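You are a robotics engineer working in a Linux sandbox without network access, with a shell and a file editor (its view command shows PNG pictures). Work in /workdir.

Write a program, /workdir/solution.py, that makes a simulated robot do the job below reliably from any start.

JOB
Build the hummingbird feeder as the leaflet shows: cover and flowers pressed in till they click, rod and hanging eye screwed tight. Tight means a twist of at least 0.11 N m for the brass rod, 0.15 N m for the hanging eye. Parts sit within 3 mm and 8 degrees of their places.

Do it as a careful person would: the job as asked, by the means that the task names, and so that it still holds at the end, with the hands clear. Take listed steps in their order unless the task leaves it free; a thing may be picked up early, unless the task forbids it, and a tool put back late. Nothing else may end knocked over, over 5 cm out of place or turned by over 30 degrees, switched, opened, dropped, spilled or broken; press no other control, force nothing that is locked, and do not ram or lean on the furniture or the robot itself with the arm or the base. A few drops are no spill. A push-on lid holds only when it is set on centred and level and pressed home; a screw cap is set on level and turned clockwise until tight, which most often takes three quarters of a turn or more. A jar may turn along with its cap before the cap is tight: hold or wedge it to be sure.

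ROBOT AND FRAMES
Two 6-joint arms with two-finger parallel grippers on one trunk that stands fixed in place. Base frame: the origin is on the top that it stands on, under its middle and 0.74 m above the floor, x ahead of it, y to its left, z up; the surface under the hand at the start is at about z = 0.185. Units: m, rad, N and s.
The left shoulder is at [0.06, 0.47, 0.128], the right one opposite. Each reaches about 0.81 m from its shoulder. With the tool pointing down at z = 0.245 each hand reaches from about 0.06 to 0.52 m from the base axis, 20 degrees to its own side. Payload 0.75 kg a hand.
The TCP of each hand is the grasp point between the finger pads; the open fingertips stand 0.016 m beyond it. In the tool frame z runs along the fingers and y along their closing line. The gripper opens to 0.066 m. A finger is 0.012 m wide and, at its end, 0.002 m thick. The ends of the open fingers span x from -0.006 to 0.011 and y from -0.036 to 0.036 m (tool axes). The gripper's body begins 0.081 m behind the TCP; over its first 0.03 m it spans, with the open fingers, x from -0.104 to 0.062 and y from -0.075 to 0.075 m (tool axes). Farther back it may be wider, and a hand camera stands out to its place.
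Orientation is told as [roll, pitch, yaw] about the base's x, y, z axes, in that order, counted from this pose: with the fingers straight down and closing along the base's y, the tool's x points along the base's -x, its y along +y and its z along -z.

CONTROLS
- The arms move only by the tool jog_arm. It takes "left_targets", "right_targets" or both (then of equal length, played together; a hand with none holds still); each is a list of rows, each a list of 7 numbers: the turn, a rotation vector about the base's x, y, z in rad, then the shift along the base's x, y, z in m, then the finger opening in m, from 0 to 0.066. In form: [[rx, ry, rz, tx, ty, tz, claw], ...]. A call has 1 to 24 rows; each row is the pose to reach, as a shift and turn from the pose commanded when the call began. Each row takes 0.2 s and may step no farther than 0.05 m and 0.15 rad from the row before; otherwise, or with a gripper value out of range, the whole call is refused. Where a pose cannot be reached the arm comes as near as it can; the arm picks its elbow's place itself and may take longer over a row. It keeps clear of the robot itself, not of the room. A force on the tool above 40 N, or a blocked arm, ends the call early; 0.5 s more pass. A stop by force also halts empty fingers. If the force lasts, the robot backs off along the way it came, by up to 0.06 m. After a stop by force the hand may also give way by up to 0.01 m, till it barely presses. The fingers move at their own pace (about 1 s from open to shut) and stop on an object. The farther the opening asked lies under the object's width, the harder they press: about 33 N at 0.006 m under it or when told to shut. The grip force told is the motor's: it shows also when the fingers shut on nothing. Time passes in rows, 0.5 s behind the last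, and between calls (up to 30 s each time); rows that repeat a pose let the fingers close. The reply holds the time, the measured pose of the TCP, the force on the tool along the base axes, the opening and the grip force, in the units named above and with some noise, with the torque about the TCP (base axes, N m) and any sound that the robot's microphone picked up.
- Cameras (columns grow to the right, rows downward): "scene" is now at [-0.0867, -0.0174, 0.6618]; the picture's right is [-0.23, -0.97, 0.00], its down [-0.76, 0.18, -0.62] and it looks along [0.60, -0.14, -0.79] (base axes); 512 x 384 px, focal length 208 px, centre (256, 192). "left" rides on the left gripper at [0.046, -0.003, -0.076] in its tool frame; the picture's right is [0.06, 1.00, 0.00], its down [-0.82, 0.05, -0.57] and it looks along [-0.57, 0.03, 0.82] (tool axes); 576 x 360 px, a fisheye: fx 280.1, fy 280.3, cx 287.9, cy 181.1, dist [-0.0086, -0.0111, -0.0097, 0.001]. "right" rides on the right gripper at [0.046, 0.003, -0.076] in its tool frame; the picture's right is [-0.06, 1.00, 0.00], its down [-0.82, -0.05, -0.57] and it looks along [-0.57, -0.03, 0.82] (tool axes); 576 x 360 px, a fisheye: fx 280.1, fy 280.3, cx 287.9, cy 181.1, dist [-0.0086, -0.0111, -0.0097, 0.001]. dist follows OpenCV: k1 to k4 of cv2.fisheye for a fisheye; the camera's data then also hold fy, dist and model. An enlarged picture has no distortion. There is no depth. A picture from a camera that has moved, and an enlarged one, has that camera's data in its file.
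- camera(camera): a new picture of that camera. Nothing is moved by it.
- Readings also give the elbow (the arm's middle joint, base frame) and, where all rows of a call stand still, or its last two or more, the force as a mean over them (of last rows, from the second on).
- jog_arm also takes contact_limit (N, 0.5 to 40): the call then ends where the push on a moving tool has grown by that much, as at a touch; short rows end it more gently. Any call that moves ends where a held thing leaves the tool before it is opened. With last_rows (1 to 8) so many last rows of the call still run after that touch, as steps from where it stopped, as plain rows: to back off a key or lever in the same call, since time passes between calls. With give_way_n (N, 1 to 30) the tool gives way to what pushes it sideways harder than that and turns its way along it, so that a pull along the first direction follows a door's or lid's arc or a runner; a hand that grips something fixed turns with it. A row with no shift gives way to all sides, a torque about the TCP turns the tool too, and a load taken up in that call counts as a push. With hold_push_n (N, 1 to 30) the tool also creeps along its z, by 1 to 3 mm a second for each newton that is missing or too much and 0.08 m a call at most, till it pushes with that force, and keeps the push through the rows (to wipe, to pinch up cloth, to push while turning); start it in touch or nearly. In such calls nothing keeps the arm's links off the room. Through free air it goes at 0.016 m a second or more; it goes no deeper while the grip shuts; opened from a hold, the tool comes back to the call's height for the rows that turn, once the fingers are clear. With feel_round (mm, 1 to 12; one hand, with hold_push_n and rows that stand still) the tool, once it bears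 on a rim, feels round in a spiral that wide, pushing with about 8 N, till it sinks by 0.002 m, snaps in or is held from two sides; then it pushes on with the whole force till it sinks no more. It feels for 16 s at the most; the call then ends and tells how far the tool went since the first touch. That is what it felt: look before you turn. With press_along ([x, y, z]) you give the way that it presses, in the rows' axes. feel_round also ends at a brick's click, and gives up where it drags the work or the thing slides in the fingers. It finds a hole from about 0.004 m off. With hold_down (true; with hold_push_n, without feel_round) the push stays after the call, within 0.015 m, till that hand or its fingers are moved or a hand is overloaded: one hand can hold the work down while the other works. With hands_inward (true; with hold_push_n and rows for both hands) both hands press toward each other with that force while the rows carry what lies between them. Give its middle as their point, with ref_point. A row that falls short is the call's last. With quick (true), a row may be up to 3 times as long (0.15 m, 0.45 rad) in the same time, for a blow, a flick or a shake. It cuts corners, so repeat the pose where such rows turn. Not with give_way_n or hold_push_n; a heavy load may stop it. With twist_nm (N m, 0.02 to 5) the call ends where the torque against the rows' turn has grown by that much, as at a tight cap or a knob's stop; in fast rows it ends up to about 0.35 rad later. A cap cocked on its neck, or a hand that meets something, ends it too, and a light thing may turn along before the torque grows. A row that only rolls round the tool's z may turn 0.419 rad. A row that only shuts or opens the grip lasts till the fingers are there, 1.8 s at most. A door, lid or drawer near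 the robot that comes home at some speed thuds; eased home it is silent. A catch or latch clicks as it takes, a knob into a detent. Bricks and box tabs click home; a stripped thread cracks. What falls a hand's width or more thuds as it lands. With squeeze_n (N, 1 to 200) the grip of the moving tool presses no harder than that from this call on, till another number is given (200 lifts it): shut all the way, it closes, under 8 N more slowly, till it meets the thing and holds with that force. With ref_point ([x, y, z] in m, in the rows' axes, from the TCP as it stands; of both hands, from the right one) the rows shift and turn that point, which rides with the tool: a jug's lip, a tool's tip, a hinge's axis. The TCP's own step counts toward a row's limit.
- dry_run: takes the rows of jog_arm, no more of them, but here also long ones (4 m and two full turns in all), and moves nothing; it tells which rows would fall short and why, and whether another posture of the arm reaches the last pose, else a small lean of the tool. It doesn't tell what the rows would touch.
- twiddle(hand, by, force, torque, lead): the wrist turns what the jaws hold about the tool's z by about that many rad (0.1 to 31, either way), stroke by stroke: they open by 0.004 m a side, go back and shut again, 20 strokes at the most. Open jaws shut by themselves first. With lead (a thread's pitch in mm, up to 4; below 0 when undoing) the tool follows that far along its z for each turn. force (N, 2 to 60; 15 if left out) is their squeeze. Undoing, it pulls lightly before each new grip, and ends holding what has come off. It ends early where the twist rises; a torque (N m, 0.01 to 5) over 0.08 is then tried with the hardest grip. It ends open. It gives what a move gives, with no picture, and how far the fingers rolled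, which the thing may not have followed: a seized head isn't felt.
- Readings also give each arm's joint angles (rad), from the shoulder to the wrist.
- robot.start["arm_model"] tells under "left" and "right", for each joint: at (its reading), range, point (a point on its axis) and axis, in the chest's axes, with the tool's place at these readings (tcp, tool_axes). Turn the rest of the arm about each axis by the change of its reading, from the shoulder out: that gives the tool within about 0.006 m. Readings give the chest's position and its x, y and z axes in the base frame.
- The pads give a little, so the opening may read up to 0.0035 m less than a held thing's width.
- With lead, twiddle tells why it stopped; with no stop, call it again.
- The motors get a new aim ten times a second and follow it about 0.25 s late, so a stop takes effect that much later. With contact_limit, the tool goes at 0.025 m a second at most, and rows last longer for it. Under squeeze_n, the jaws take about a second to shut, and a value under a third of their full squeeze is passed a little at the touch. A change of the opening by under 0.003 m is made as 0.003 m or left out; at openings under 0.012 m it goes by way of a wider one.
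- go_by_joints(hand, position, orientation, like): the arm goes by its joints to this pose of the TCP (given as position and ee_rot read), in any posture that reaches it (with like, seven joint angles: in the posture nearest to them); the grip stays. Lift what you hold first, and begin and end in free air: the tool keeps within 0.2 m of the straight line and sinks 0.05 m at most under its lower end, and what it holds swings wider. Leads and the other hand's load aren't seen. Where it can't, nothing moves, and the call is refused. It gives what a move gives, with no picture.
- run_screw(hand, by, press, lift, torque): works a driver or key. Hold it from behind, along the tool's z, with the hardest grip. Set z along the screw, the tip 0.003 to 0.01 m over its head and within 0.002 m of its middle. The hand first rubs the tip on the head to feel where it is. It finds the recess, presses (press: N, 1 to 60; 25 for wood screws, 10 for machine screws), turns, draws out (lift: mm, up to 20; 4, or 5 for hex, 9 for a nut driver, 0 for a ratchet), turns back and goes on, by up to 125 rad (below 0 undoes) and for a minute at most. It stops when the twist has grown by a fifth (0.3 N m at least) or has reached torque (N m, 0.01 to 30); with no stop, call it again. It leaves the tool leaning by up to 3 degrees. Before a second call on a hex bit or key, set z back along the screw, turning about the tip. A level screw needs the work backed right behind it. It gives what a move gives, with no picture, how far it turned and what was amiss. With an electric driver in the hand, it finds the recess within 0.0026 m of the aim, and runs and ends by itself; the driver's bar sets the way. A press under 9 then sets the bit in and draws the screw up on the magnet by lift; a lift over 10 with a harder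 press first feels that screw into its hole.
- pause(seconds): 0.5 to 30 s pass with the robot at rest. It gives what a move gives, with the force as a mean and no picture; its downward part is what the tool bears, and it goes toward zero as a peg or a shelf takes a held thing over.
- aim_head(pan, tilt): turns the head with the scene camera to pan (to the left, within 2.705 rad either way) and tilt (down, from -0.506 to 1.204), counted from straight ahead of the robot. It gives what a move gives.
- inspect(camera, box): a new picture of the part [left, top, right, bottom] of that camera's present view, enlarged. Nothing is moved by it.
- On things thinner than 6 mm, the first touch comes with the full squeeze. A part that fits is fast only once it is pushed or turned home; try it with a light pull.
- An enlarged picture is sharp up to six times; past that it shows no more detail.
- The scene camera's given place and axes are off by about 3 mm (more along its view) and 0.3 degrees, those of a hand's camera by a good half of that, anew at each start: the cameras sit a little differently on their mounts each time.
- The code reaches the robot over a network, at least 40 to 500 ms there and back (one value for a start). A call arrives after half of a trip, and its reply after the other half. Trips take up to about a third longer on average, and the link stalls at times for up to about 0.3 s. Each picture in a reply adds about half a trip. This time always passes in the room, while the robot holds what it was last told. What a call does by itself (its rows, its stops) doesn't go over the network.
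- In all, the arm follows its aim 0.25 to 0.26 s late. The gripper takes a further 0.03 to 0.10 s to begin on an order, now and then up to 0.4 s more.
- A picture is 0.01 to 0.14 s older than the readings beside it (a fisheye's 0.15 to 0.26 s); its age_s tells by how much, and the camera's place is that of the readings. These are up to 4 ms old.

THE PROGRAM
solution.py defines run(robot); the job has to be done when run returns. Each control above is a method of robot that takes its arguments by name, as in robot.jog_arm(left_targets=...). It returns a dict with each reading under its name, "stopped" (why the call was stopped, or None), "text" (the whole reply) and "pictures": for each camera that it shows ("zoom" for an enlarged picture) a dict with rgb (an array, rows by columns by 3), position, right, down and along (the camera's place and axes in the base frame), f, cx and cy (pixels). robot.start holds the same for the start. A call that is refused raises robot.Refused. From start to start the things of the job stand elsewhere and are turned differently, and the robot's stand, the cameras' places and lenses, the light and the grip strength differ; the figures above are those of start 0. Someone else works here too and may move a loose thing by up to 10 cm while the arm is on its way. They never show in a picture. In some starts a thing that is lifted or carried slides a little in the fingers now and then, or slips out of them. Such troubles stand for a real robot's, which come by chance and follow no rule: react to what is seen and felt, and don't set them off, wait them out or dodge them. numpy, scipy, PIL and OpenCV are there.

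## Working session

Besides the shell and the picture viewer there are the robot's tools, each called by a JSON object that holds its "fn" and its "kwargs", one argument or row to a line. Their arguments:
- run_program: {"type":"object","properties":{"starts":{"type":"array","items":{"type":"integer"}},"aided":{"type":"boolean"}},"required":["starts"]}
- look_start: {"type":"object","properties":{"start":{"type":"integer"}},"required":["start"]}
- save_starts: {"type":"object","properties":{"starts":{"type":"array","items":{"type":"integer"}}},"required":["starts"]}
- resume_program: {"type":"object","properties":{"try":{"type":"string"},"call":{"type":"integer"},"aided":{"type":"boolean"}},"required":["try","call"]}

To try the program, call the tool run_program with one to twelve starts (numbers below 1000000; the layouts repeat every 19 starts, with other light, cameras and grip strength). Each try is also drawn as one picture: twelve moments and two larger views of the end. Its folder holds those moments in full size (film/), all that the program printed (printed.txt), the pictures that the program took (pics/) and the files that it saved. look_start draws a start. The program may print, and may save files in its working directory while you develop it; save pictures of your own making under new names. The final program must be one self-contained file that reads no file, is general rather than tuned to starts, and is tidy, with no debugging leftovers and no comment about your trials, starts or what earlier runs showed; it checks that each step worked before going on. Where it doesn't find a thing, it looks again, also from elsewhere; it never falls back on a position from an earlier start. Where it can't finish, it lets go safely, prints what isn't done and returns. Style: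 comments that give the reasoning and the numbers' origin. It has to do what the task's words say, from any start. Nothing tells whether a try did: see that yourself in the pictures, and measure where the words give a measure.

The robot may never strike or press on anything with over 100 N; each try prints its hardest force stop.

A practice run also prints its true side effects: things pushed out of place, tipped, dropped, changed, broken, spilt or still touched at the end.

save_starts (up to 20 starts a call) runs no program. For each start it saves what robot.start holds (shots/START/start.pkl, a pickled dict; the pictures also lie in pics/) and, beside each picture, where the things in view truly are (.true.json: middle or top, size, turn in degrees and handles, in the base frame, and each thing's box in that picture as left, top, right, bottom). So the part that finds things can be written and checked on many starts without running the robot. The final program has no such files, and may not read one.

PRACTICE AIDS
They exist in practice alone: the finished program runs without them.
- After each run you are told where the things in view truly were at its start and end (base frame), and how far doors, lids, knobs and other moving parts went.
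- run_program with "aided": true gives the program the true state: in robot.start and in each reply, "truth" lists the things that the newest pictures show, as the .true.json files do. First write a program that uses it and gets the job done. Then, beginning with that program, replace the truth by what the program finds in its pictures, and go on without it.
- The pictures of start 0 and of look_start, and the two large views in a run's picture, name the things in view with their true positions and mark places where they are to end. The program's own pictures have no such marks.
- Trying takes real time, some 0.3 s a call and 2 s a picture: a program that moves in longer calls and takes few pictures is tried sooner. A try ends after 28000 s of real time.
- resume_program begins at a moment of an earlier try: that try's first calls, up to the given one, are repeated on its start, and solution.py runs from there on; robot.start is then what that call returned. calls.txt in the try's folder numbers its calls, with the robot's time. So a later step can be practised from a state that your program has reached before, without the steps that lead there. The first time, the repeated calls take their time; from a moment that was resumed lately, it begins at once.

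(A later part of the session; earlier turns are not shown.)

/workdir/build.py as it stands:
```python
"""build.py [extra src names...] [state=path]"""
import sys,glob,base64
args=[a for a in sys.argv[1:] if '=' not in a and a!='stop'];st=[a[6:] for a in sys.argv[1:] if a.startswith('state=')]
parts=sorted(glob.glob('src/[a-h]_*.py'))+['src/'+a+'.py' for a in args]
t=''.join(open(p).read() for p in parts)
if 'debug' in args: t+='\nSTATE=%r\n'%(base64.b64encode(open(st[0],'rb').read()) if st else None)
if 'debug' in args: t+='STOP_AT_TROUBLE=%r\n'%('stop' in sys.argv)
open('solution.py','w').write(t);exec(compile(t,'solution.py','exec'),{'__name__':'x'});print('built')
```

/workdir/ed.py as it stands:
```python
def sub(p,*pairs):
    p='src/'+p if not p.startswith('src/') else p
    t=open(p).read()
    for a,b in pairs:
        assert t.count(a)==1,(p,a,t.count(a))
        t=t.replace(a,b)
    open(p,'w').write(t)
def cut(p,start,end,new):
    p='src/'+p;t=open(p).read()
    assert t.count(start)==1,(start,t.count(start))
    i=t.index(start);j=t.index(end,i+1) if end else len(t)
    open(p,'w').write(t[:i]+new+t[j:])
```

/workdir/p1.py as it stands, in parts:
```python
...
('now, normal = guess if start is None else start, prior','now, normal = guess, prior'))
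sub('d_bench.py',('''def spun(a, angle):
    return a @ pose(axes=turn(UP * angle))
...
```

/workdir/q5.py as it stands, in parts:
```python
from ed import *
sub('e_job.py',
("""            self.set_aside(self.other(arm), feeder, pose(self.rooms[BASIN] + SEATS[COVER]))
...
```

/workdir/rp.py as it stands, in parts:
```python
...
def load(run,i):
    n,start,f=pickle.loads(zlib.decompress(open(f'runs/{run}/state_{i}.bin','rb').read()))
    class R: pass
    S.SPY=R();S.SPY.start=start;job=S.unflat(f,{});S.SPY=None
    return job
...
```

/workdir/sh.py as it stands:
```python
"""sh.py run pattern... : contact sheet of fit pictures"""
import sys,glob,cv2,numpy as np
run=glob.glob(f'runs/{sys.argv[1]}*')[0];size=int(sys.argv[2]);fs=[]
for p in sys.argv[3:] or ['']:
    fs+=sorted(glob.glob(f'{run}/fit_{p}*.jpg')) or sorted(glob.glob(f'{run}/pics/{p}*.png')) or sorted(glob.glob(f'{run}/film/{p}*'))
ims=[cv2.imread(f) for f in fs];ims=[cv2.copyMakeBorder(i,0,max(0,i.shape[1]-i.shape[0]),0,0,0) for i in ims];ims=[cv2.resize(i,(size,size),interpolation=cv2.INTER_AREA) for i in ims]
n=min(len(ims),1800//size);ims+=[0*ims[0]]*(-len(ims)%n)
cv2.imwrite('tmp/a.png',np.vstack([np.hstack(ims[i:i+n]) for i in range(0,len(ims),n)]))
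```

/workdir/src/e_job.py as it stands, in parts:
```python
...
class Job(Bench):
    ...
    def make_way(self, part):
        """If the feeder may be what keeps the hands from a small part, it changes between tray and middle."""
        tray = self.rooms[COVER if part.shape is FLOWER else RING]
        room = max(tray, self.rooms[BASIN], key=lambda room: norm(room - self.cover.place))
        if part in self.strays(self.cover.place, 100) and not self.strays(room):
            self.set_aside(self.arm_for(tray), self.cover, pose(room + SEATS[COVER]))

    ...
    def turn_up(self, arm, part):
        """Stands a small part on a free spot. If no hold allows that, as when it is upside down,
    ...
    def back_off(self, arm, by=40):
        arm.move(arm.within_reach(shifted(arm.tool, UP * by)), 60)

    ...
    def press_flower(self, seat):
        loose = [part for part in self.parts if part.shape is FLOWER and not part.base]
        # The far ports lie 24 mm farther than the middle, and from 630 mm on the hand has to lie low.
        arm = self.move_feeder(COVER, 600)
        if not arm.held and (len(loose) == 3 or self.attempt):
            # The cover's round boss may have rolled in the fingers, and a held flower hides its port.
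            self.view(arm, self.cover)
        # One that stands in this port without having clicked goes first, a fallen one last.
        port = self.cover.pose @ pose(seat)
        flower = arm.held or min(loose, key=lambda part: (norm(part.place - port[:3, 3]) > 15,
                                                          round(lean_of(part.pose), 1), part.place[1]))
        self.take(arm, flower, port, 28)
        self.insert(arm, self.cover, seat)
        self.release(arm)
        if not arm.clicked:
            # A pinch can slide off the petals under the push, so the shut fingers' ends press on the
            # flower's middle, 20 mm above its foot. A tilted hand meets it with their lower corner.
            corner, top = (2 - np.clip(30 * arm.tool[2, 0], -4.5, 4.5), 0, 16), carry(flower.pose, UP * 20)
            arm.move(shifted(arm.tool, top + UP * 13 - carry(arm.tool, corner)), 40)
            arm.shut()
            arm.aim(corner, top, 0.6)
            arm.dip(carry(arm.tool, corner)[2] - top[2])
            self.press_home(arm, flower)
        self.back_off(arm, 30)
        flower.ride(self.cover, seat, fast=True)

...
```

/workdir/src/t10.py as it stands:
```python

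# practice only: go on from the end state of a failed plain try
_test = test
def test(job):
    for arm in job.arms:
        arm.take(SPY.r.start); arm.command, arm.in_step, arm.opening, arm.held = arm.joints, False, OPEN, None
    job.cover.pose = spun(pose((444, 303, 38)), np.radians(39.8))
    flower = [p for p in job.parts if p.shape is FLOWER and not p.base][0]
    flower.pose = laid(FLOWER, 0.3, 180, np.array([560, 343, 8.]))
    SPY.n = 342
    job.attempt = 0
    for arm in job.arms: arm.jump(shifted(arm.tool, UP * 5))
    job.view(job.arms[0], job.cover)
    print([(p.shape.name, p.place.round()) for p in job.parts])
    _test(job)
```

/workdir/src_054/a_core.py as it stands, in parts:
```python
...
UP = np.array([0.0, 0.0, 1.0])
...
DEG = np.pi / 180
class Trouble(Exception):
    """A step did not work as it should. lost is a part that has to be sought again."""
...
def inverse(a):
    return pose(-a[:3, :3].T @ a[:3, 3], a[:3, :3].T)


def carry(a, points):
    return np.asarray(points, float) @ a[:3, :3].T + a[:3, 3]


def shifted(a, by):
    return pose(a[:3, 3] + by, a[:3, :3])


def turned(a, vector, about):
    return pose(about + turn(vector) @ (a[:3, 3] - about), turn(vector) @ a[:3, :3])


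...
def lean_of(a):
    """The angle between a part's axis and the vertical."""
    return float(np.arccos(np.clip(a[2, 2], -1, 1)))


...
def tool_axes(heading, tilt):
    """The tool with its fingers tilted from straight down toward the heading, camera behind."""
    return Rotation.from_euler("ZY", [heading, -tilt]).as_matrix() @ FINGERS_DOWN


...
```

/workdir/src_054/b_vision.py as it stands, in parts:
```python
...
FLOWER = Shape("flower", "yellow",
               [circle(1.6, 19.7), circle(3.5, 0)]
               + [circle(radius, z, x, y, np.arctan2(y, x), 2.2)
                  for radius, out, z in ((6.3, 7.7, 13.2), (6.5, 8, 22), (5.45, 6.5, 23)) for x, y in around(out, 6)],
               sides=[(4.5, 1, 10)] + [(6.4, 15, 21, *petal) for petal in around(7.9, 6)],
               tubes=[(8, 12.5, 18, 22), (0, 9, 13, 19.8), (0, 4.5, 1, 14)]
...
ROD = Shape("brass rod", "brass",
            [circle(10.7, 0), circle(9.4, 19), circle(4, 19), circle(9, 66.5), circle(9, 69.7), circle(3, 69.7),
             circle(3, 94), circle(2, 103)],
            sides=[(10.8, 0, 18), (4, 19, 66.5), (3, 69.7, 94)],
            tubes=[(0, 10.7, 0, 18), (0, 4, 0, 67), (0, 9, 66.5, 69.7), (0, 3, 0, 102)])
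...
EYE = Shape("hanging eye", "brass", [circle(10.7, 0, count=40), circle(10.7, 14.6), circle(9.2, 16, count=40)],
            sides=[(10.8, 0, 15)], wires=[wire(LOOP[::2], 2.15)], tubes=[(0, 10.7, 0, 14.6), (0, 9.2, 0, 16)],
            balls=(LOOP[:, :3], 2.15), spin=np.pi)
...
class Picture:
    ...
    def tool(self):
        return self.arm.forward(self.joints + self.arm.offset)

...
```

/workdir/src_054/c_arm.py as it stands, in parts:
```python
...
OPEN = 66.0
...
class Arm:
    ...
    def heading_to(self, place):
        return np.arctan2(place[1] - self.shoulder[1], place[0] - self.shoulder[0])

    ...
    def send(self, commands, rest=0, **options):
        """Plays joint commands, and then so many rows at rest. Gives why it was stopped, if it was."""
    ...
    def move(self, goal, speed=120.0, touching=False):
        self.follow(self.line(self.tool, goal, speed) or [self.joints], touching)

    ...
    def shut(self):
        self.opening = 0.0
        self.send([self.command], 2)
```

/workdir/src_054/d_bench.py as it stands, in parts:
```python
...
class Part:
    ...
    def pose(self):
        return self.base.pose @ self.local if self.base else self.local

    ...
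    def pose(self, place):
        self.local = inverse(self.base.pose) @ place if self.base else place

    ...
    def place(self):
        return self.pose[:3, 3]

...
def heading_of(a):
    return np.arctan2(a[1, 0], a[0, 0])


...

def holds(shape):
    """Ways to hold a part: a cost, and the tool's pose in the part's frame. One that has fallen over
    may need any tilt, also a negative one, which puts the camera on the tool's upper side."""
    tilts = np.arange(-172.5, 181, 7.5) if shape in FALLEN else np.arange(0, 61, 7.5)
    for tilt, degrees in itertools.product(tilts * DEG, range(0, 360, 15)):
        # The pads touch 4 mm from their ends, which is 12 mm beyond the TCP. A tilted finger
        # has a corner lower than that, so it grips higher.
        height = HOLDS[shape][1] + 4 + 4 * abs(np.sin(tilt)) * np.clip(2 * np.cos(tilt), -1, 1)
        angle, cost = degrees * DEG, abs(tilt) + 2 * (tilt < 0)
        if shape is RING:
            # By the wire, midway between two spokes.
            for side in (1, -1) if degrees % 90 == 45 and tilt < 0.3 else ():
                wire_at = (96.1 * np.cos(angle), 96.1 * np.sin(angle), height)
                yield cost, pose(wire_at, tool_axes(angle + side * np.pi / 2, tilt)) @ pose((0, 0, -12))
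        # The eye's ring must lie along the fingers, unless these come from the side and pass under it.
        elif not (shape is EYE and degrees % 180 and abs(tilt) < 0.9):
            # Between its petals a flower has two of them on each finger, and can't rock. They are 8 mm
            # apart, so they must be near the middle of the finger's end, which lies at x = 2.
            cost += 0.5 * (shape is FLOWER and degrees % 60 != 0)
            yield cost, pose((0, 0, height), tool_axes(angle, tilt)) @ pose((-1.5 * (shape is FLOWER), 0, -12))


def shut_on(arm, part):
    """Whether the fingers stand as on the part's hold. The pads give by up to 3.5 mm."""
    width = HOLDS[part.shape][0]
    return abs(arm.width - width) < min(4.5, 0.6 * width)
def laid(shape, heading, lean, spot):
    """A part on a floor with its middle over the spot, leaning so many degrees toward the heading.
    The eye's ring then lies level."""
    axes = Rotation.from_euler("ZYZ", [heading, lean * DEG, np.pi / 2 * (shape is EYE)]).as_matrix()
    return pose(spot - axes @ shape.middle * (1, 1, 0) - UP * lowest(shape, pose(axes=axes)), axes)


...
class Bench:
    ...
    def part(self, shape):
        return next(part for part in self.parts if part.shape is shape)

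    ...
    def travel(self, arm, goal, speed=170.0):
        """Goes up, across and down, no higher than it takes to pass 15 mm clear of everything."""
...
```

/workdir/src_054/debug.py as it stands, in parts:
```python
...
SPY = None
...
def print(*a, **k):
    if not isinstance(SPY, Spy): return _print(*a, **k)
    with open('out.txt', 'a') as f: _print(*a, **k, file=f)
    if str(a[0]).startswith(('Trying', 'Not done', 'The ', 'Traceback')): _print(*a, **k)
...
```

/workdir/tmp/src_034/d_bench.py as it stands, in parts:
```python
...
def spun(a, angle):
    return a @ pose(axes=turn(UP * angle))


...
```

```bash
cd /workdir && sed -n '1,/^class Picture/p' src/b_vision.py; python3 sh.py 056 440 387_flower 413_flower 444_flower 469_flower 476_flower 493_flower 503_flower 523_flower
```

```text
# ----------------------------------------------------------------------------------------------
# The parts, as edges to look for and as solids that hide edges. A part's origin is the middle
# of its foot, its z runs up its axis.
# ----------------------------------------------------------------------------------------------


def circle(radius, z, x=0.0, y=0.0, middle=0.0, span=2 * np.pi, count=None):
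    """Points of a level circle or arc, each with its tangent."""
    count = count or int(min(90, 10 + 1.6 * radius) * span / (2 * np.pi)) + 1
    a = middle + span * ((np.arange(count) + 0.5) / count - 0.5)
    return np.c_[x + radius * np.cos(a), y + radius * np.sin(a), z + 0 * a, -np.sin(a), np.cos(a), 0 * a]


def line(start, end, count):
    start, end = np.array(start, float), np.array(end, float)
    return np.c_[np.linspace(start, end, count), np.tile(unit(end - start), (count, 1))]


def around(radius, count):
    return [(radius * np.cos(a), radius * np.sin(a)) for a in 2 * np.pi * np.arange(count) / count]


def wire(middle, radius):
    """Points of a round wire's skin, 15 degrees apart round its middle line, each with its normal."""
    first = unit(np.cross(middle[:, 3:], (0.3, 0.5, 0.8)))
    normals = np.vstack([x * first + y * np.cross(middle[:, 3:], first) for x, y in around(1, 24)])
    return np.c_[np.tile(middle[:, :3], (24, 1)) + radius * normals, normals]


class Shape:
    """What shows: creases, which are fixed edges, sides, which are upright cylinders (radius,
    bottom, top, x, y), and wires. What hides: tubes (inner, outer, bottom, top, x, y) and balls
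    (middles, radius); veils are clear tubes, which only take the colour from other parts.
    spin is the turn after which the part looks the same, 0 for a round one."""

    def __init__(self, name, colour, creases, sides=(), wires=(), tubes=(), veils=(), balls=None, spin=0.0):
        self.name, self.colour, self.balls, self.spin = name, colour, balls, spin
        self.creases, self.skin = np.vstack(creases), np.vstack([np.zeros((0, 6)), *wires])
        self.sides = [(*side, 0.0, 0.0)[:5] for side in sides]
        self.tubes, self.veils = ([(*tube, 0.0, 0.0)[:6] for tube in kind] for kind in (tubes, veils))
        self.points = points = self.edges(np.array([1e3, 0, 1e3]))[:, :3]
        self.height = points[:, 2].max()
        self.radius = np.linalg.norm(points[:, :2], axis=1).max()
        self.middle = np.array([0, 0, self.height / 2])
        self.hull = np.array([(x, y, z) for x, y in around(1.04 * self.radius, 12) for z in (0, self.height)])
        self.size = np.linalg.norm(points - self.middle, axis=1).max()

    def edges(self, eye):
        """The creases and the outlines as they show from the eye, in the part's frame."""
        found = [self.creases]
        for radius, bottom, top, x, y in self.sides:
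            toward = np.arctan2(eye[1] - y, eye[0] - x)
            half = np.arccos(min(1.0, radius / (np.hypot(eye[0] - x, eye[1] - y) + 1e-9)))
            for a in (toward - half, toward + half):
                foot = (x + radius * np.cos(a), y + radius * np.sin(a))
                found.append(line((*foot, bottom + 0.7), (*foot, top - 0.7), int(3 + (top - bottom) / 3)))
        rays = unit(self.skin[:, :3] - eye)
        grazed = abs((rays * self.skin[:, 3:]).sum(1)) < 0.11
        return np.vstack(found + [np.c_[self.skin[grazed, :3], np.cross(rays[grazed], self.skin[grazed, 3:])]])

    def hides(self, points, eye, own=False):
        """Which points have one of the solids, shrunk by 0.3 mm, between them and the eye."""
        way, hidden = eye - points, np.zeros(len(points), bool)
        flat = (way[:, :2] ** 2).sum(1) + 1e-9
        rise = np.where(abs(way[:, 2]) < 1e-6, 1e-6, way[:, 2])
        for inner, outer, bottom, top, x, y in self.tubes + ([] if own else self.veils):
            start = points[:, :2] - (x, y)
            nearest = -(start * way[:, :2]).sum(1) / flat
            miss = (start ** 2).sum(1) / flat - nearest ** 2
            within = np.sqrt(np.maximum((outer - 0.3) ** 2 / flat - miss, 0))
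            bore = np.sqrt(np.maximum((inner + 0.3) ** 2 / flat - miss, 0)) * (inner > 0)
            a, b = (bottom + 0.3 - points[:, 2]) / rise, (top - 0.3 - points[:, 2]) / rise
            enter = np.maximum(np.maximum(np.minimum(a, b), nearest - within), 0)
            leave = np.minimum(np.minimum(np.maximum(a, b), nearest + within), 1)
            hidden |= (leave > enter) & ~((enter > nearest - bore) & (leave < nearest + bore))
        if self.balls:
            middles, radius = self.balls
            to = middles - points[:, None]
            ahead = (to * unit(way)[:, None]).sum(2).clip(0)
            hidden |= ((to ** 2).sum(2) - ahead ** 2).min(1, initial=1e3) < (radius - 0.3) ** 2
        return hidden


class Group:
    """Parts that are fast to one another, seen as one shape in the frame of the first."""

    def __init__(self, members):
        self.members, first = members, members[0][0]
        self.name, self.colour, self.spin = first.name, None, first.spin
        self.radius, self.middle, self.size = first.radius, first.middle, first.size

    def edges(self, eye):
        found = [(local, shape.edges(carry(inverse(local), eye))) for shape, local in self.members]
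        return np.vstack([np.c_[carry(local, edges[:, :3]), edges[:, 3:] @ local[:3, :3].T] for local, edges in found])

    def hides(self, points, eye, own=False):
        return np.any([shape.hides(carry(inverse(local), points), carry(inverse(local), eye), own)
                       for shape, local in self.members], axis=0)


class Block:
    """A convex body, such as a piece of a gripper."""

    def __init__(self, corners, margin=0.0):
        hull = ConvexHull(corners)
        self.corners = corners[hull.vertices]
        self.faces = np.unique(hull.equations.round(6), axis=0) - [0, 0, 0, margin]

    def gap(self, points):
        """The distance to the nearest point; beside an edge it is reckoned a little short."""
        return (points @ self.faces[:, :3].T + self.faces[:, 3]).max(1).min(initial=1e3)

    def hides(self, points, eye):
        start = points @ self.faces[:, :3].T + self.faces[:, 3]
        slope = (eye - points) @ self.faces[:, :3].T
        share = -start / np.where(abs(slope) < 1e-9, 1e-9, slope)
        return np.where(slope < 0, share, 0).max(1).clip(0) < np.where(slope >= 0, share, 1).min(1).clip(None, 1)


def gripper_blocks(width, margin=0.0):
    """Both fingers, each widening from 12 x 2 mm at its end to 55 x 19 mm, and the body."""
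    sections = (16, (-4, 8), (0, 2)), (-45, (-22, 33), (2, 21)), (-75, (-22, 28), (2, 21))
    fingers = [[(x, side * (width / 2 + y), z) for z, xs, ys in sections for x in xs for y in ys] for side in (1, -1)]
    body = list(itertools.product((-104, 62), (-75, 75), (-81, -180)))
    return [Block(np.array(corners, float), margin) for corners in (*fingers, body)]


# The sizes are measured in enlarged pictures from the hand cameras.
PORTS = around(48, 3)
BASIN = Shape("basin", None,
              [circle(68.6, 36.6), circle(66.4, 36.6), circle(76, 4.8), circle(76, 6.7), circle(70, 6.7),
               circle(8, 4.6), circle(2.1, 65), circle(3, 58.2)],
              sides=[(8, 6, 55), (3, 58, 64), (70, 8, 34)], tubes=[(70, 76, 4.8, 6.7), (0, 3, 58, 64.3)],
              veils=[(66.4, 69, 0, 36.6)])
RING = Shape("perch ring", "red", [circle(radius, z) for radius in (71.2, 75) for z in (0, 13.3)],
             wires=[wire(circle(96.1, 25.5), 2.95)] + [wire(line((*a, 11), (*b, 22), 8), 2.5)
                                                      for a, b in zip(around(78, 4), around(92, 4))],
             tubes=[(71.2, 75, 0, 13.3), (94, 98.2, 23.5, 27.5)], spin=np.pi / 2)
COVER = Shape("cover", "red",
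              [circle(74, 0), circle(74, 12), circle(17, 12), circle(17, 30), circle(8.6, 30)]
              + [circle(radius, 14, *port) for port in PORTS for radius in (11, 6.1)],
              sides=[(17, 12, 30), (74, 0, 12)], tubes=[(8.6, 74, 0, 12), (8.6, 17, 11, 30)], spin=2 * np.pi / 3)
FLOWER = Shape("flower", "yellow",
               [circle(1.6, 19.7), circle(3.5, 0)]
               + [circle(radius, z, x, y, np.arctan2(y, x), 2.2)
                  for radius, out, z in ((6.3, 7.7, 13.2), (6.5, 8, 22), (5.45, 6.5, 23)) for x, y in around(out, 6)],
               sides=[(4.5, 1, 10)] + [(6.4, 15, 21, *petal) for petal in around(7.9, 6)],
               tubes=[(8, 12.5, 18, 22), (0, 9, 13, 19.8), (0, 4.5, 1, 14)]
               + [(0, 6.55, 13, 19.8, *petal) for petal in around(7.7, 6)], spin=np.pi / 3)
ROD = Shape("brass rod", "brass",
            [circle(10.7, 0), circle(9.4, 19), circle(4, 19), circle(9, 66.5), circle(9, 69.7), circle(3, 69.7),
             circle(3, 94), circle(2, 103)],
            sides=[(10.8, 0, 18), (4, 19, 66.5), (3, 69.7, 94)],
            tubes=[(0, 10.7, 0, 18), (0, 4, 0, 67), (0, 9, 66.5, 69.7), (0, 3, 0, 102)])
MOAT = Shape("moat cup", "red", [circle(24, 0), circle(24, 23), circle(21.1, 23), circle(7, 26), circle(3.55, 26)],
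             sides=[(24, 0, 23), (7, 5, 26)], tubes=[(21.1, 24, 0, 23), (3.55, 24, 0, 3), (3.55, 7, 0, 26)])
LOOP = circle(12.8, 0, count=64)[:, [0, 2, 1, 3, 5, 4]] + [0, 0, 30.1, 0, 0, 0]
EYE = Shape("hanging eye", "brass", [circle(10.7, 0, count=40), circle(10.7, 14.6), circle(9.2, 16, count=40)],
            sides=[(10.8, 0, 15)], wires=[wire(LOOP[::2], 2.15)], tubes=[(0, 10.7, 0, 14.6), (0, 9.2, 0, 16)],
            balls=(LOOP[:, :3], 2.15), spin=np.pi)
# The leaflet stands on a board that leans back toward the robot, on a plate with two ribs.
BOARD = np.vstack([line((-58, -208, 263), (-58, 208, 263), 40)]
                  + [line((-58, y, 263), (97, y, 3), 25) for y in (-208, 208)])
LEAFLET = Shape("leaflet", None,
                [BOARD[:40], line((-99, -207, 3), (-99, 207, 3), 40)]
                + [line((-99, y, 3), (60, y, 3), 25) for y in (-207, 207)]
                + [line((-87, y, 5), (-30, y, 200), 25) for y in (-125, 125)])


# ----------------------------------------------------------------------------------------------
# Seeing: a part's pose is the one at which its edges lie on the picture's edges.
# ----------------------------------------------------------------------------------------------


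def colour_mask(rgb, colour):
    """By ratios, and loosely, as the colour cast varies: wood may pass for yellow."""
    red, green, blue = cv2.GaussianBlur(rgb.astype(np.float32), (0, 0), 0.8).transpose(2, 0, 1) + 1
    is_red = (green < 0.62 * red) & (green - blue < 0.4 * (red - green)) & (red > 40)
    is_yellow = (blue < 0.66 * green) & (green - blue > 0.5 * (red - green)) & (red > 50)
    # Brass mirrors the red parts beside it.
    return {"red": is_red, "yellow": is_yellow, "brass": is_yellow | (blue < 0.55 * red) & (red > 30)}[colour]


class Picture:
```

View /workdir/tmp/a.png

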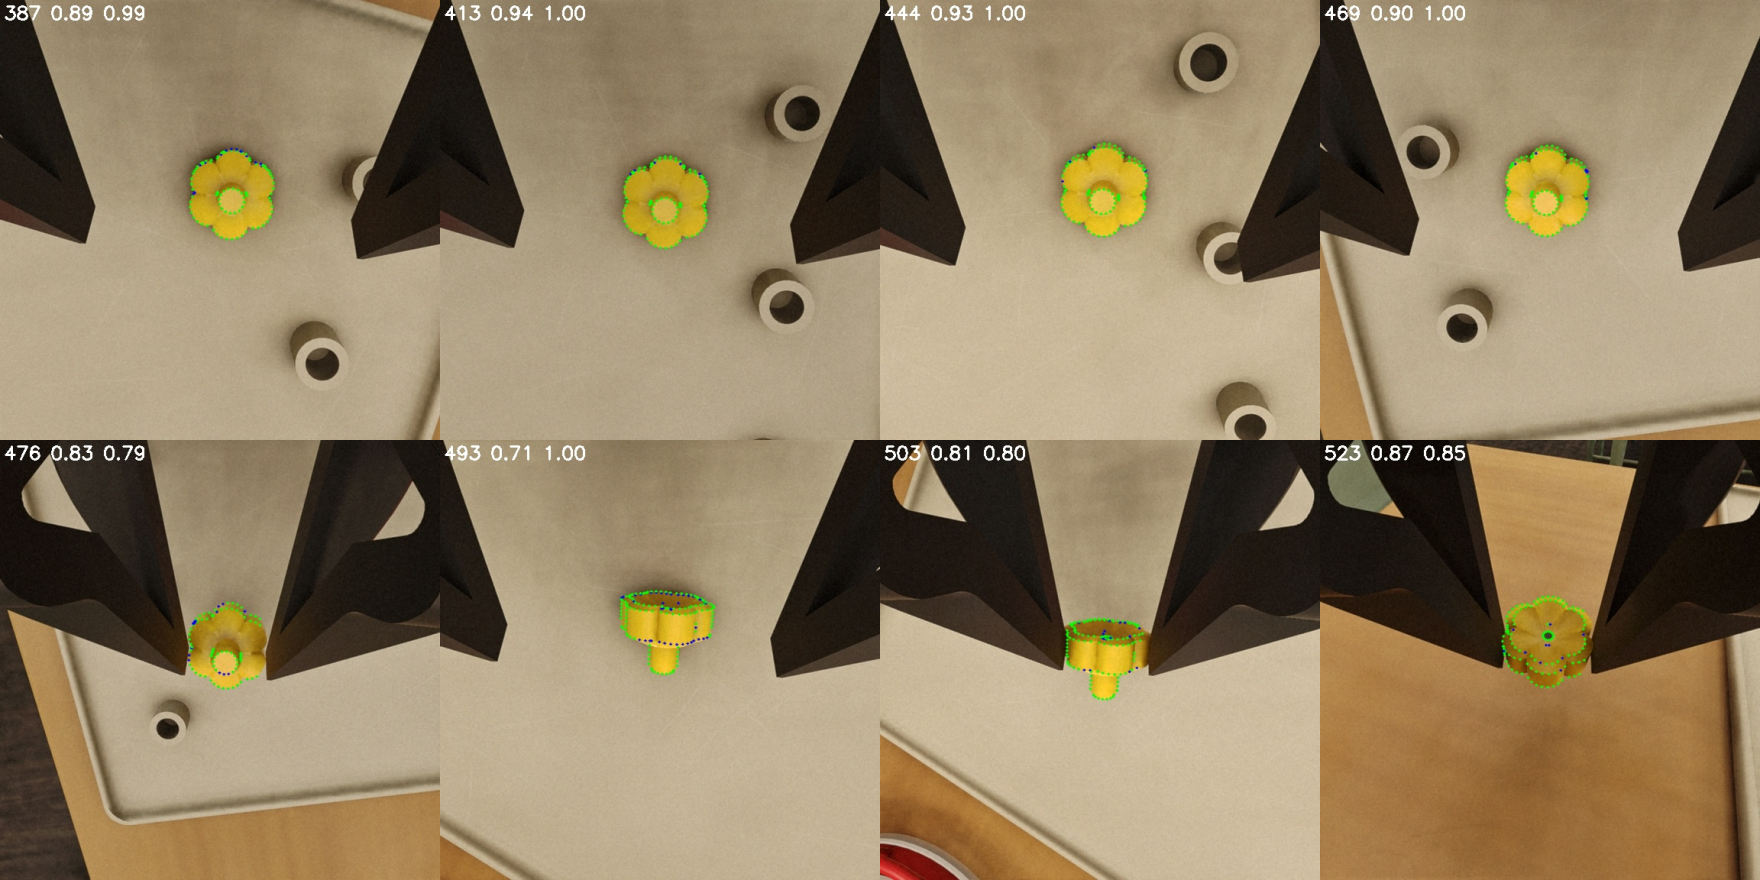

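```bash
cd /workdir && cat > q7.py <<'EOF'
from ed import *
sub('d_bench.py',
("""def holds(shape):
""","""def finger_corner(rise):
    \"\"\"Where the fingers' ends are lowest if the tool's x rises by this sine. They span x from -4 to 8.\"\"\"
    return np.array([2 - np.clip(30 * rise, -4.5, 4.5), 0, 16])


def holds(shape):
"""),
("""            cost += 0.5 * (shape is FLOWER and degrees % 60 != 0)
            yield cost, pose((0, 0, height), tool_axes(angle, tilt)) @ pose((-1.5 * (shape is FLOWER), 0, -12))
""","""            cost += 0.5 * (shape is FLOWER and degrees % 60 != 0)
            axes, point = tool_axes(angle, tilt), np.array([1.5 * (shape is FLOWER), 0, 12])
            if shape is FLOWER and np.cos(tilt) < -0.55:
                # Upside down, the petals are so low that only the fingers' corners get at them.
                height, point = shape.height - 4, finger_corner(-axes[2, 0])
            yield cost, pose((0, 0, height), axes) @ pose(-point)
"""))
sub('e_job.py',
("""(2 - np.clip(30 * arm.tool[2, 0], -4.5, 4.5), 0, 16), carry""","""finger_corner(arm.tool[2, 0]), carry"""))
EOF
python3 q7.py && python3 build.py debug full && cat > q8.py <<'EOF'
from rp import *
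import time
job=load('055_start197',5)
def grasp(arm,part,hold):
    t=part.pose@hold
    print('  hold tilt',round(np.degrees(np.arccos(-t[2,2]))),'corners',[(carry(t,(x,0,16))-part.middle*(1,1,0)-(0,0,5)).round(1) for x in (-4,8)],end='')
def set_aside(arm,part,place): print('  place',place[:3,3].round(),'lean',round(np.degrees(lean_of(place))))
job.grasp=grasp;job.set_aside=set_aside;job.make_way=lambda p:None
fl=[p for p in job.parts if p.shape is S.FLOWER and not p.base][0]
for spot in ((562,346),(600,260),(480,420),(380,330),(610,420),(520,200)):
    fl.pose=S.laid(S.FLOWER,0.3,180,np.array([*spot,5.]))
    try: job.turn_up(job.arms[0],fl)
    except S.Trouble as e: print(spot,e)
EOF
python3 q8.py; python3 build.py debug full t10 state=runs/055_start197/state_5.bin
```

```text
built
  hold tilt 38 corners [array([-0.3, -1.2,  3.1]), array([ 1.8,  8.1, 10.4])]  place [446. 291.  23.] lean 90
  hold tilt 38 corners [array([-1.1, -0.4,  3.1]), array([ 8. ,  2.5, 10.4])]  place [446. 291.  23.] lean 90
  hold tilt 38 corners [array([1.1, 0.4, 3.1]), array([-8. , -2.5, 10.4])]  place [446. 291.  23.] lean 90
  hold tilt 38 corners [array([ 0.9, -0.8,  3.1]), array([-6.1,  5.7, 10.4])]  place [446. 291.  23.] lean 90
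  hold tilt 38 corners [array([-0.3, -1.2,  3.1]), array([ 1.8,  8.1, 10.4])]  place [446. 291.  23.] lean 90
  hold tilt 38 corners [array([0.3, 1.2, 3.1]), array([-1.8, -8.1, 10.4])]  place [446. 291.  23.] lean 90
built
```

```bash
cd /workdir && cat > q9.py <<'EOF'
from ed import *
cut('d_bench.py','def finger_corner(','def holds(','')
sub('d_bench.py',
("""                # Upside down, the petals are so low that only the fingers' corners get at them.
                height, point = shape.height - 4, finger_corner(-axes[2, 0])
""","""                # Upside down, its petals are so low that only the fingers' lower corners get at them.
                height, point = shape.height - 1.8, np.array([2 + 6 * np.sign(axes[2, 0]), 0, 16])
"""))
sub('e_job.py',
("""finger_corner(arm.tool[2, 0]), carry""","""(2 - np.clip(30 * arm.tool[2, 0], -4.5, 4.5), 0, 16), carry"""))
EOF
python3 q9.py && python3 build.py debug full && python3 q8.py; cat >> src/t10.py <<'EOF'

# then: the feeder is made to give way to the moat cup and to the eye, which are dropped beside it
DROPPED, FORCED = set(), set()
_bring, _turn_up = Job.bring, Job.turn_up
def bring(self, arm, target, *a, **k):
    part = arm.held
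    if part.shape not in (EYE, ROD) or part.shape in DROPPED: return _bring(self, arm, target, *a, **k)
    DROPPED.add(part.shape)
    h = arm.heading_to(self.cover.place) - (0.7 if part.shape is EYE else 1.2)
    spot = self.cover.place * (1, 1, 0) + (135 + 25 * (part.shape is ROD)) * np.array([np.cos(h), np.sin(h), 0])
    place = spun(pose(spot + UP * 22), heading_of(arm.tool @ arm.grip))
    place = turned(place, np.array([np.cos(h), np.sin(h), 0]) * 0.6, place[:3, 3])
    self.travel(arm, shifted(place, UP * 30) @ inverse(arm.grip)); arm.move(place @ inverse(arm.grip), 40)
    arm.opening = OPEN; arm.send([arm.command], 6); self.back_off(arm, 60); arm.shut()
    print('!! DROP', part.shape.name, place[:3, 3], 'call', SPY.n)
    raise Trouble('the held thing left the tool (test)')
def turn_up(self, arm, part):
    if part.shape in DROPPED and part.shape not in FORCED:
        FORCED.add(part.shape)
        print('!! make way', part.shape.name, part.middle, round(lean_of(part.pose) / DEG), 'call', SPY.n)
        self.make_way(part)
        raise Trouble('no way to hold (test)')
    return _turn_up(self, arm, part)
Job.bring, Job.turn_up = bring, turn_up
EOF
python3 build.py debug full t10 state=runs/055_start197/state_5.bin
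```

```text
built
  hold tilt 38 corners [array([0. , 0. , 1.8]), array([2.1, 9.3, 9.1])]  place [446. 291.  23.] lean 90
  hold tilt 38 corners [array([0. , 0. , 1.8]), array([9.1, 2.8, 9.1])]  place [446. 291.  23.] lean 90
  hold tilt 38 corners [array([0. , 0. , 1.8]), array([-9.1, -2.8,  9.1])]  place [446. 291.  23.] lean 90
  hold tilt 38 corners [array([0. , 0. , 1.8]), array([-7. ,  6.5,  9.1])]  place [446. 291.  23.] lean 90
  hold tilt 38 corners [array([0. , 0. , 1.8]), array([2.1, 9.3, 9.1])]  place [446. 291.  23.] lean 90
  hold tilt 38 corners [array([0. , 0. , 1.8]), array([-2.1, -9.3,  9.1])]  place [446. 291.  23.] lean 90
built
```

{"fn": "resume_program", "kwargs": {
  "try": "054_start197",
  "call": 342,
  "aided": true
}}

```text
start 197: the program ran to its end; ended at 1923 s after 678 calls; force stops 0; side effects: none; picture: runs/057_start197/film.png
truly, at the start (base frame, m): nectar basin middle [0.499, 0.063, 0.033], turned -95.0 degrees; perch ring middle [0.429, -0.225, 0.02], turned 88.0 degrees; ant moat cup middle [0.597, -0.172, 0.018], turned 88.0 degrees; feeder cover middle [0.445, 0.304, 0.02], turned 89.0 degrees; flower port middle [0.604, 0.243, 0.019], turned 89.0 degrees; flower port middle [0.605, 0.303, 0.019], turned 89.0 degrees; flower port middle [0.574, 0.394, 0.017], turned -104.0 degrees; brass rod middle [0.597, -0.244, 0.057], turned 88.0 degrees; hanging eye middle [0.595, -0.304, 0.029], turned 88.0 degrees; breakfast plate middle [0.255, -0.73, 0.196], turned -180.0 degrees; berry bowl middle [0.295, -0.935, 0.208], turned -180.0 degrees; flower tray middle [0.485, 0.304, 0.009], turned 89.0 degrees; feeder leaflet middle [0.18, 0.003, 0.133], turned 94.0 degrees
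truly, at the end (base frame, m): nectar basin middle [0.425, -0.232, 0.038], turned -141.0 degrees; perch ring middle [0.425, -0.232, 0.026], turned 29.0 degrees; ant moat cup middle [0.425, -0.232, 0.146], turned 74.0 degrees; feeder cover middle [0.425, -0.232, 0.048], turned 57.0 degrees; flower port middle [0.466, -0.258, 0.049], turned 19.0 degrees; flower port middle [0.428, -0.185, 0.049], turned -3.0 degrees; flower port middle [0.383, -0.255, 0.049], turned -23.0 degrees; brass rod middle [0.425, -0.232, 0.115], turned -69.0 degrees; hanging eye middle [0.425, -0.232, 0.183], turned 13.0 degrees; breakfast plate middle [0.255, -0.73, 0.196], turned -180.0 degrees; flower tray middle [0.485, 0.304, 0.009], turned 89.0 degrees; perch tray middle [0.479, -0.227, 0.007], turned 88.0 degrees
Trying to press in a flower: the left hand has no way to hold the flower.
Trying to set the rod on: the held thing left the tool (test).
Trying to set the rod on: no way to hold (test).
Trying to set the eye on: the held thing left the tool (test).
Trying to set the eye on: the hanging eye isn't where it should be.
The feeder is built.
```

```bash
cd /workdir && grep -E "^##|!!|Trying|grasp|eye by|Not done|built" runs/057_start197/out.txt | cut -c1-190
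```

```text
## 6 press in a flower call 347 t 705.9
   363 grasp l tilt1 [442.1 304.9  91.8] [-0.8  0.5] F [  2.  -1. -13.] Tz 0.02 roll -0.313 w 32.4 | 445 307 56 y130.0 t1
Trying to press in a flower: the left hand has no way to hold the flower.
!! recover None call 371
## 6 press in a flower call 378 t 781.6
   394 grasp l tilt38 [557.3 337.   56. ] [25.3 24.5] F [ 2.  1. -9.] Tz -0.29 roll 1.479 w 25.9
   420 grasp l tilt42 [436.2 320.1  59.1] [ 13.2 -35.7] F [  2.  -1. -11.] Tz 0.35 roll -1.248 w 26.6
   440 grasp l tilt8 [436.8 493.3  61.1] [7.5 1.6] F [  1.   0. -11.] Tz -0.06 roll -0.201 w 27.3
## 7 set the rod on call 463 t 923.2
   476 grasp r tilt21 [409.1  51.3  80.7] [ 6.6 19.9] F [  1.   2. -12.] Tz -0.08 roll -0.320 w 32.0 | 414 57 48 y100.0 t1
   500 grasp r tilt8 [ 594.8 -244.    63.5] [7. 4.] F [ 1.  0. -9.] Tz 0.01 roll -0.137 w 20.8 | 598 -243 34 y88.0 t1
!! DROP brass rod [ 557. -318.   22.] call 506
Trying to set the rod on: the held thing left the tool (test).
!! recover None call 506
## 7 set the rod on call 527 t 1057.0
!! make way brass rod [ 497.  -354.6   12.2] 93 call 530
   542 grasp r tilt21 [ 422.3 -229.2   92.1] [18.  10.6] F [  0.   2. -14.] Tz 0.02 roll 0.102 w 31.9 | 428 -227 57 y60.0 t1
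Trying to set the rod on: no way to hold (test).
!! recover None call 550
## 7 set the rod on call 557 t 1125.5
   568 grasp r tilt41 [ 509.  -334.9   53. ] [19.3 32.1] F [  1.   1. -10.] Tz -0.38 roll 1.445 w 20.8 | 500 -354 -8 y-27.0 t93
   588 grasp r tilt22 [405.8  51.7  78.6] [10.3 18.3] F [  2.   2. -11.] Tz -0.02 roll -0.079 w 32.0 | 411 56 46 y90.0 t1
   608 grasp r tilt0 [ 422.5 -415.5   56.3] [-0.1 -0.1] F [  1.  -1. -10.] Tz 0.03 roll 0.018 w 20.9 | 425 -414 28 y-84.0 t0
## 8 screw the rod tight call 623 t 1234.0
## 9 put on the moat cup call 753 t 1483.5
   771 grasp r tilt15 [ 590.1 -172.4   58.8] [12.5  7.6] F [ 0.  1. -8.] Tz -0.03 roll -0.015 w 46.4 | 596 -170 35 y88.0 t0
## 10 set the eye on call 795 t 1542.1
 [798] sight_of hanging eye by right m0.83 s1.01 at [ 590.7 -303.9    6.1] moved [-3.5  0.   6.7] [-0.3  0.3  0.4]
 [801] sight_of hanging eye by right m0.83 s1.00 at [ 592.  -305.6    5.1] moved [ 1.3 -1.8 -1. ] [ 0.4  0.1 -0.4]
 [809] sight_of hanging eye by right m0.86 s0.85 at [ 591.6 -305.3   34.1] moved [-1.1 -0.7 -0.6] [-0.1 -0.7 -0.2]
   809 grasp r tilt1 [ 592.3 -304.3   57.7] [0.6 0.2] F [  2.   2. -10.] Tz -0.04 roll -1.226 w 21.1 | 594 -304 34 y87.0 t1
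!! DROP hanging eye [ 561.3 -244.6   22. ] call 815
Trying to set the eye on: the held thing left the tool (test).
!! recover None call 815
## 10 set the eye on call 825 t 1584.8
 [828] sight_of hanging eye by right m0.79 s1.00 at [ 559.8 -242.5    5.9] moved [-4.3 -1.2  7.4] [-0.4  0.6 -0.9]
 [831] sight_of hanging eye by right m0.84 s1.00 at [ 561.5 -243.3    7.3] moved [ 1.7 -0.7  1.4] [-0.2 -0.2  0.1]
 [836] sight_of hanging eye by right m0.90 s0.82 at [ 558.6 -242.1   34. ] moved [-1.   0.2  0.4] [-0.1 -0.2 -0.2]
   836 grasp r tilt1 [ 559.9 -242.6   57. ] [-0.5  0.3] F [ 1. -0. -9.] Tz 0.02 roll -1.138 w 20.5 | 561 -241 33 y89.0 t0
 [839] sight_of hanging eye by right m0.84 s0.82 at [ 424.9 -229.6  185.3] moved [-0.4 -0.2  0.4] [-0.2  0.4  0. ]
 [851] sight_of hanging eye by right m0.83 s0.80 at [ 424.6 -229.9  186.1] moved [0.8 0.1 0.7] [-1.8  2.4  0.8]
 [853] sight_of hanging eye by right m0.78 s0.80 at [ 422.3 -229.6  185.9] moved [-0.1 -0.1  0.1] [-0.1  0.1  0. ]
 [865] sight_of hanging eye by right m0.00 s0.00 at [ 423.9 -229.3  184.9] moved [ 0.  0. -0.] [ 0. -0.  0.]
 [865] sight_of hanging eye by right m0.00 s0.00 at [ 423.9 -229.3  184.9] moved [ 0.  0. -0.] [ 0. -0.  0.]
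Trying to set the eye on: the hanging eye isn't where it should be.
!! recover hanging eye call 865
 [872] sight_of hanging eye by right m0.00 s0.00 at [ 561.2 -243.1   36.2] moved [ 0.  0. -0.] [-0.  0. -0.]
 [872] sight_of hanging eye by right m0.42 s0.07 at [ 564.2 -233.4   30.2] moved [ 3.   9.7 -6. ] [26.  -0.4 -1.6]
## 10 set the eye on call 881 t 1673.5
 [884] sight_of hanging eye by right m0.80 s1.00 at [ 559.1 -231.8    6. ] moved [-3.7  0.4  6.2] [-0.1  0.3 -0.6]
 [887] sight_of hanging eye by right m0.86 s1.00 at [ 561.4 -234.3    5.9] moved [ 2.3 -2.5 -0.1] [ 0.3  0.  -0. ]
 [893] sight_of hanging eye by right m0.90 s0.84 at [ 561.  -233.6   34.3] moved [-1.  -1.3 -0.9] [-0.2 -0.2 -0.5]
   893 grasp r tilt0 [ 561.8 -232.2   59.2] [0.  0.1] F [ 0.  1. -9.] Tz 0.01 roll -1.182 w 21.0 | 563 -232 34 y93.0 t0
 [896] sight_of hanging eye by right m0.83 s0.86 at [ 422.1 -229.   185. ] moved [-0.3 -0.   0.3] [0.  0.1 0.1]
## 11 screw the eye tight call 905 t 1719.0
The feeder is built.
```

```bash
cd /workdir && sed -n '/ 836 grasp/,/## 10 set the eye on call 881/p' runs/057_start197/out.txt | cut -c1-200; python3 sh.py 057 440 839_eye 851_eye 853_eye 865_eye 872_eye
```

```text
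   836 grasp r tilt1 [ 559.9 -242.6   57. ] [-0.5  0.3] F [ 1. -0. -9.] Tz 0.02 roll -1.138 w 20.5 | 561 -241 33 y89.0 t0
 [839] sight_of hanging eye by right m0.84 s0.82 at [ 424.9 -229.6  185.3] moved [-0.4 -0.2  0.4] [-0.2  0.4  0. ]
 [839] sight_of cover by right m0.79 s0.89 at [ 424.7 -228.7   32.7] moved [-2.5 -0.1  0.4] [ 0.2  0.1 -0.3]
   844 aim r tilt2 [ 422.1 -231.4  209. ] [1.4 1.6] F [-3. -2. -4.] Tz -0.01 roll 0.058 w 20.5 | 426 -229 185 y29.0 t2 | 428 -228 6 y-139.0 t0
   845 bring r tilt1 [ 424.7 -228.8  189.7] [-0.6  0.3] F [-14.  -8.   1.] Tz -0.01 roll 0.057 w 20.4 | 429 -226 166 y29.0 t1 | 428 -228 4 y-139.0 t0
   847 twist r tilt1 [ 423.5 -228.5  188.2] [-0.5  0.5] F [11.  8.  2.] Tz 0.04 roll 0.560 w 19.7 | 430 -228 165 y2.0 t3 | 428 -228 6 y-139.0 t0
 [849] sight_of cover by right m0.65 s0.87 at [ 425.2 -227.7   32.7] moved [ 0.5  1.  -5.1] [ 0.3 -0.   0. ]
   849 caught=False r tilt1 [ 422.7 -229.5  198.5] [0.7 1.2] F [ 8.  5. -3.] Tz -0.01 roll 0.560 w 19.7 | 429 -228 175 y2.0 t2 | 428 -228 6 y-139.0 t0
 [851] sight_of hanging eye by right m0.83 s0.80 at [ 424.6 -229.9  186.1] moved [0.8 0.1 0.7] [-1.8  2.4  0.8]
 [851] sight_of cover by right m0.79 s0.88 at [ 425.  -228.9   33.9] moved [ 0.3 -0.1  1.1] [ 0.3 -0.1  0.2]
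 [853] sight_of hanging eye by right m0.78 s0.80 at [ 422.3 -229.6  185.9] moved [-0.1 -0.1  0.1] [-0.1  0.1  0. ]
 [853] sight_of cover by right m0.75 s0.88 at [ 424.7 -228.6   32.6] moved [-0.3  0.2 -1.3] [ 0.2  0.1 -0.2]
   858 aim r tilt5 [ 418.  -233.9  207.7] [4.2 2.7] F [-7. -3. -5.] Tz -0.03 roll 0.084 w 19.7 | 424 -230 185 y29.0 t2 | 428 -228 6 y-139.0 t0
   859 bring r tilt3 [ 420.9 -231.7  188.8] [2.1 1.4] F [-5. -3.  7.] Tz 0.0 roll 0.084 w 19.7 | 427 -228 166 y29.0 t0 | 428 -228 4 y-139.0 t0
   861 twist r tilt2 [ 420.  -228.1  186.4] [2.4 0.5] F [-8. -4. -2.] Tz 0.01 roll 0.599 w 18.1 | 429 -227 163 y2.0 t0 | 429 -227 6 y-140.0 t0
 [863] sight_of cover by right m0.71 s0.75 at [ 426.5 -226.9   37.6] moved [ 1.8  1.7 -0.1] [-0.1  1.5 -0.4]
   863 caught=False r tilt4 [ 418.6 -228.6  197.1] [3.6 1.5] F [10.  7. -1.] Tz 0.0 roll 0.599 w 1.9 | 434 -227 168 y4.0 t2 | 429 -227 6 y-139.0 t0
 [865] sight_of hanging eye by right m0.00 s0.00 at [ 423.9 -229.3  184.9] moved [ 0.  0. -0.] [ 0. -0.  0.]
 [865] sight_of hanging eye by right m0.00 s0.00 at [ 423.9 -229.3  184.9] moved [ 0.  0. -0.] [ 0. -0.  0.]
Trying to set the eye on: the hanging eye isn't where it should be.
!! recover hanging eye call 865
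 [872] sight_of hanging eye by right m0.00 s0.00 at [ 561.2 -243.1   36.2] moved [ 0.  0. -0.] [-0.  0. -0.]
 [872] sight_of hanging eye by right m0.42 s0.07 at [ 564.2 -233.4   30.2] moved [ 3.   9.7 -6. ] [26.  -0.4 -1.6]
## 10 set the eye on call 881 t 1673.5
```

View /workdir/tmp/a.png

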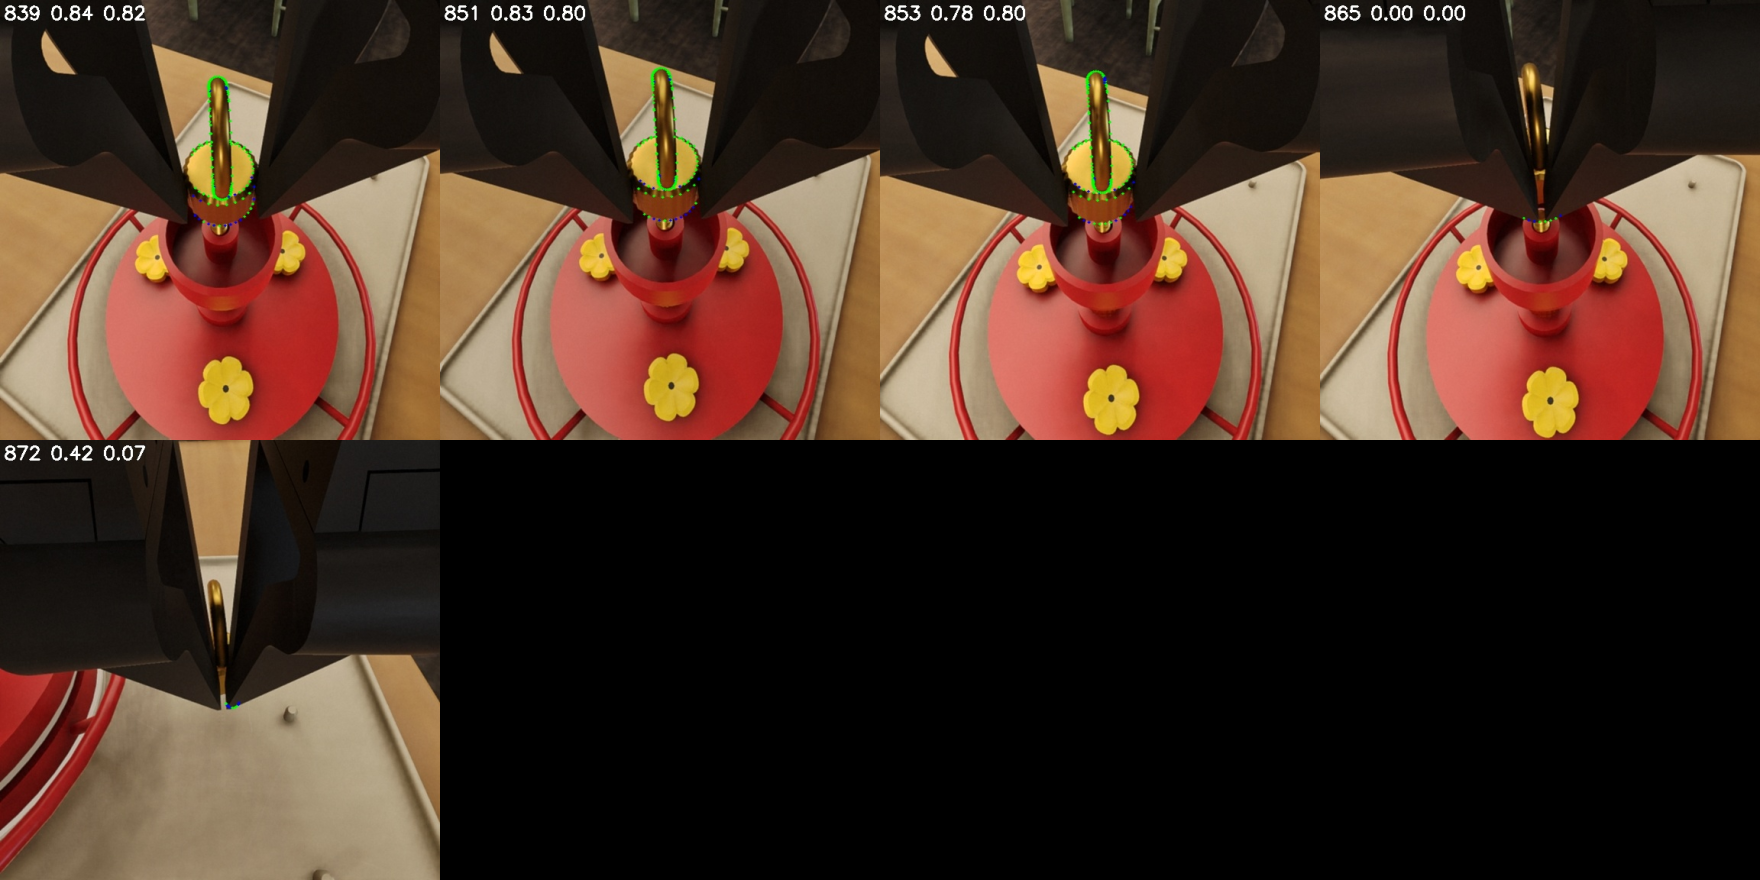

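```bash
cd /workdir; tail -1 runs/057_start197/calls.txt; grep "== " runs/057_start197/out.txt; sed -n '/^# then: the feeder/,$p' src/t10.py | sed 's/\* 0.6, place/* 1.0, place/; s/UP \* 22/UP * 24/; s/np.array(\[np.cos(h), np.sin(h), 0\]) \* 1.0/np.array([np.sin(arm.heading_to(spot)), -np.cos(arm.heading_to(spot)), 0]) * 0.9/' > src/t11.py; cat src/t11.py | sed -n 8,14p; python3 build.py debug full t11 state=runs/057_start197/state_9.bin
```

```text
1020 1923.4 s go_by_joints
== 6 at call 463
== 7 at call 623
== 8 at call 753
== 9 at call 795
== 10 at call 905
== 11 at call 1013
    h = arm.heading_to(self.cover.place) - (0.7 if part.shape is EYE else 1.2)
    spot = self.cover.place * (1, 1, 0) + (135 + 25 * (part.shape is ROD)) * np.array([np.cos(h), np.sin(h), 0])
    place = spun(pose(spot + UP * 24), heading_of(arm.tool @ arm.grip))
    place = turned(place, np.array([np.sin(arm.heading_to(spot)), -np.cos(arm.heading_to(spot)), 0]) * 0.9, place[:3, 3])
    self.travel(arm, shifted(place, UP * 30) @ inverse(arm.grip)); arm.move(place @ inverse(arm.grip), 40)
    arm.opening = OPEN; arm.send([arm.command], 6); self.back_off(arm, 60); arm.shut()
    print('!! DROP', part.shape.name, place[:3, 3], 'call', SPY.n)
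built
```

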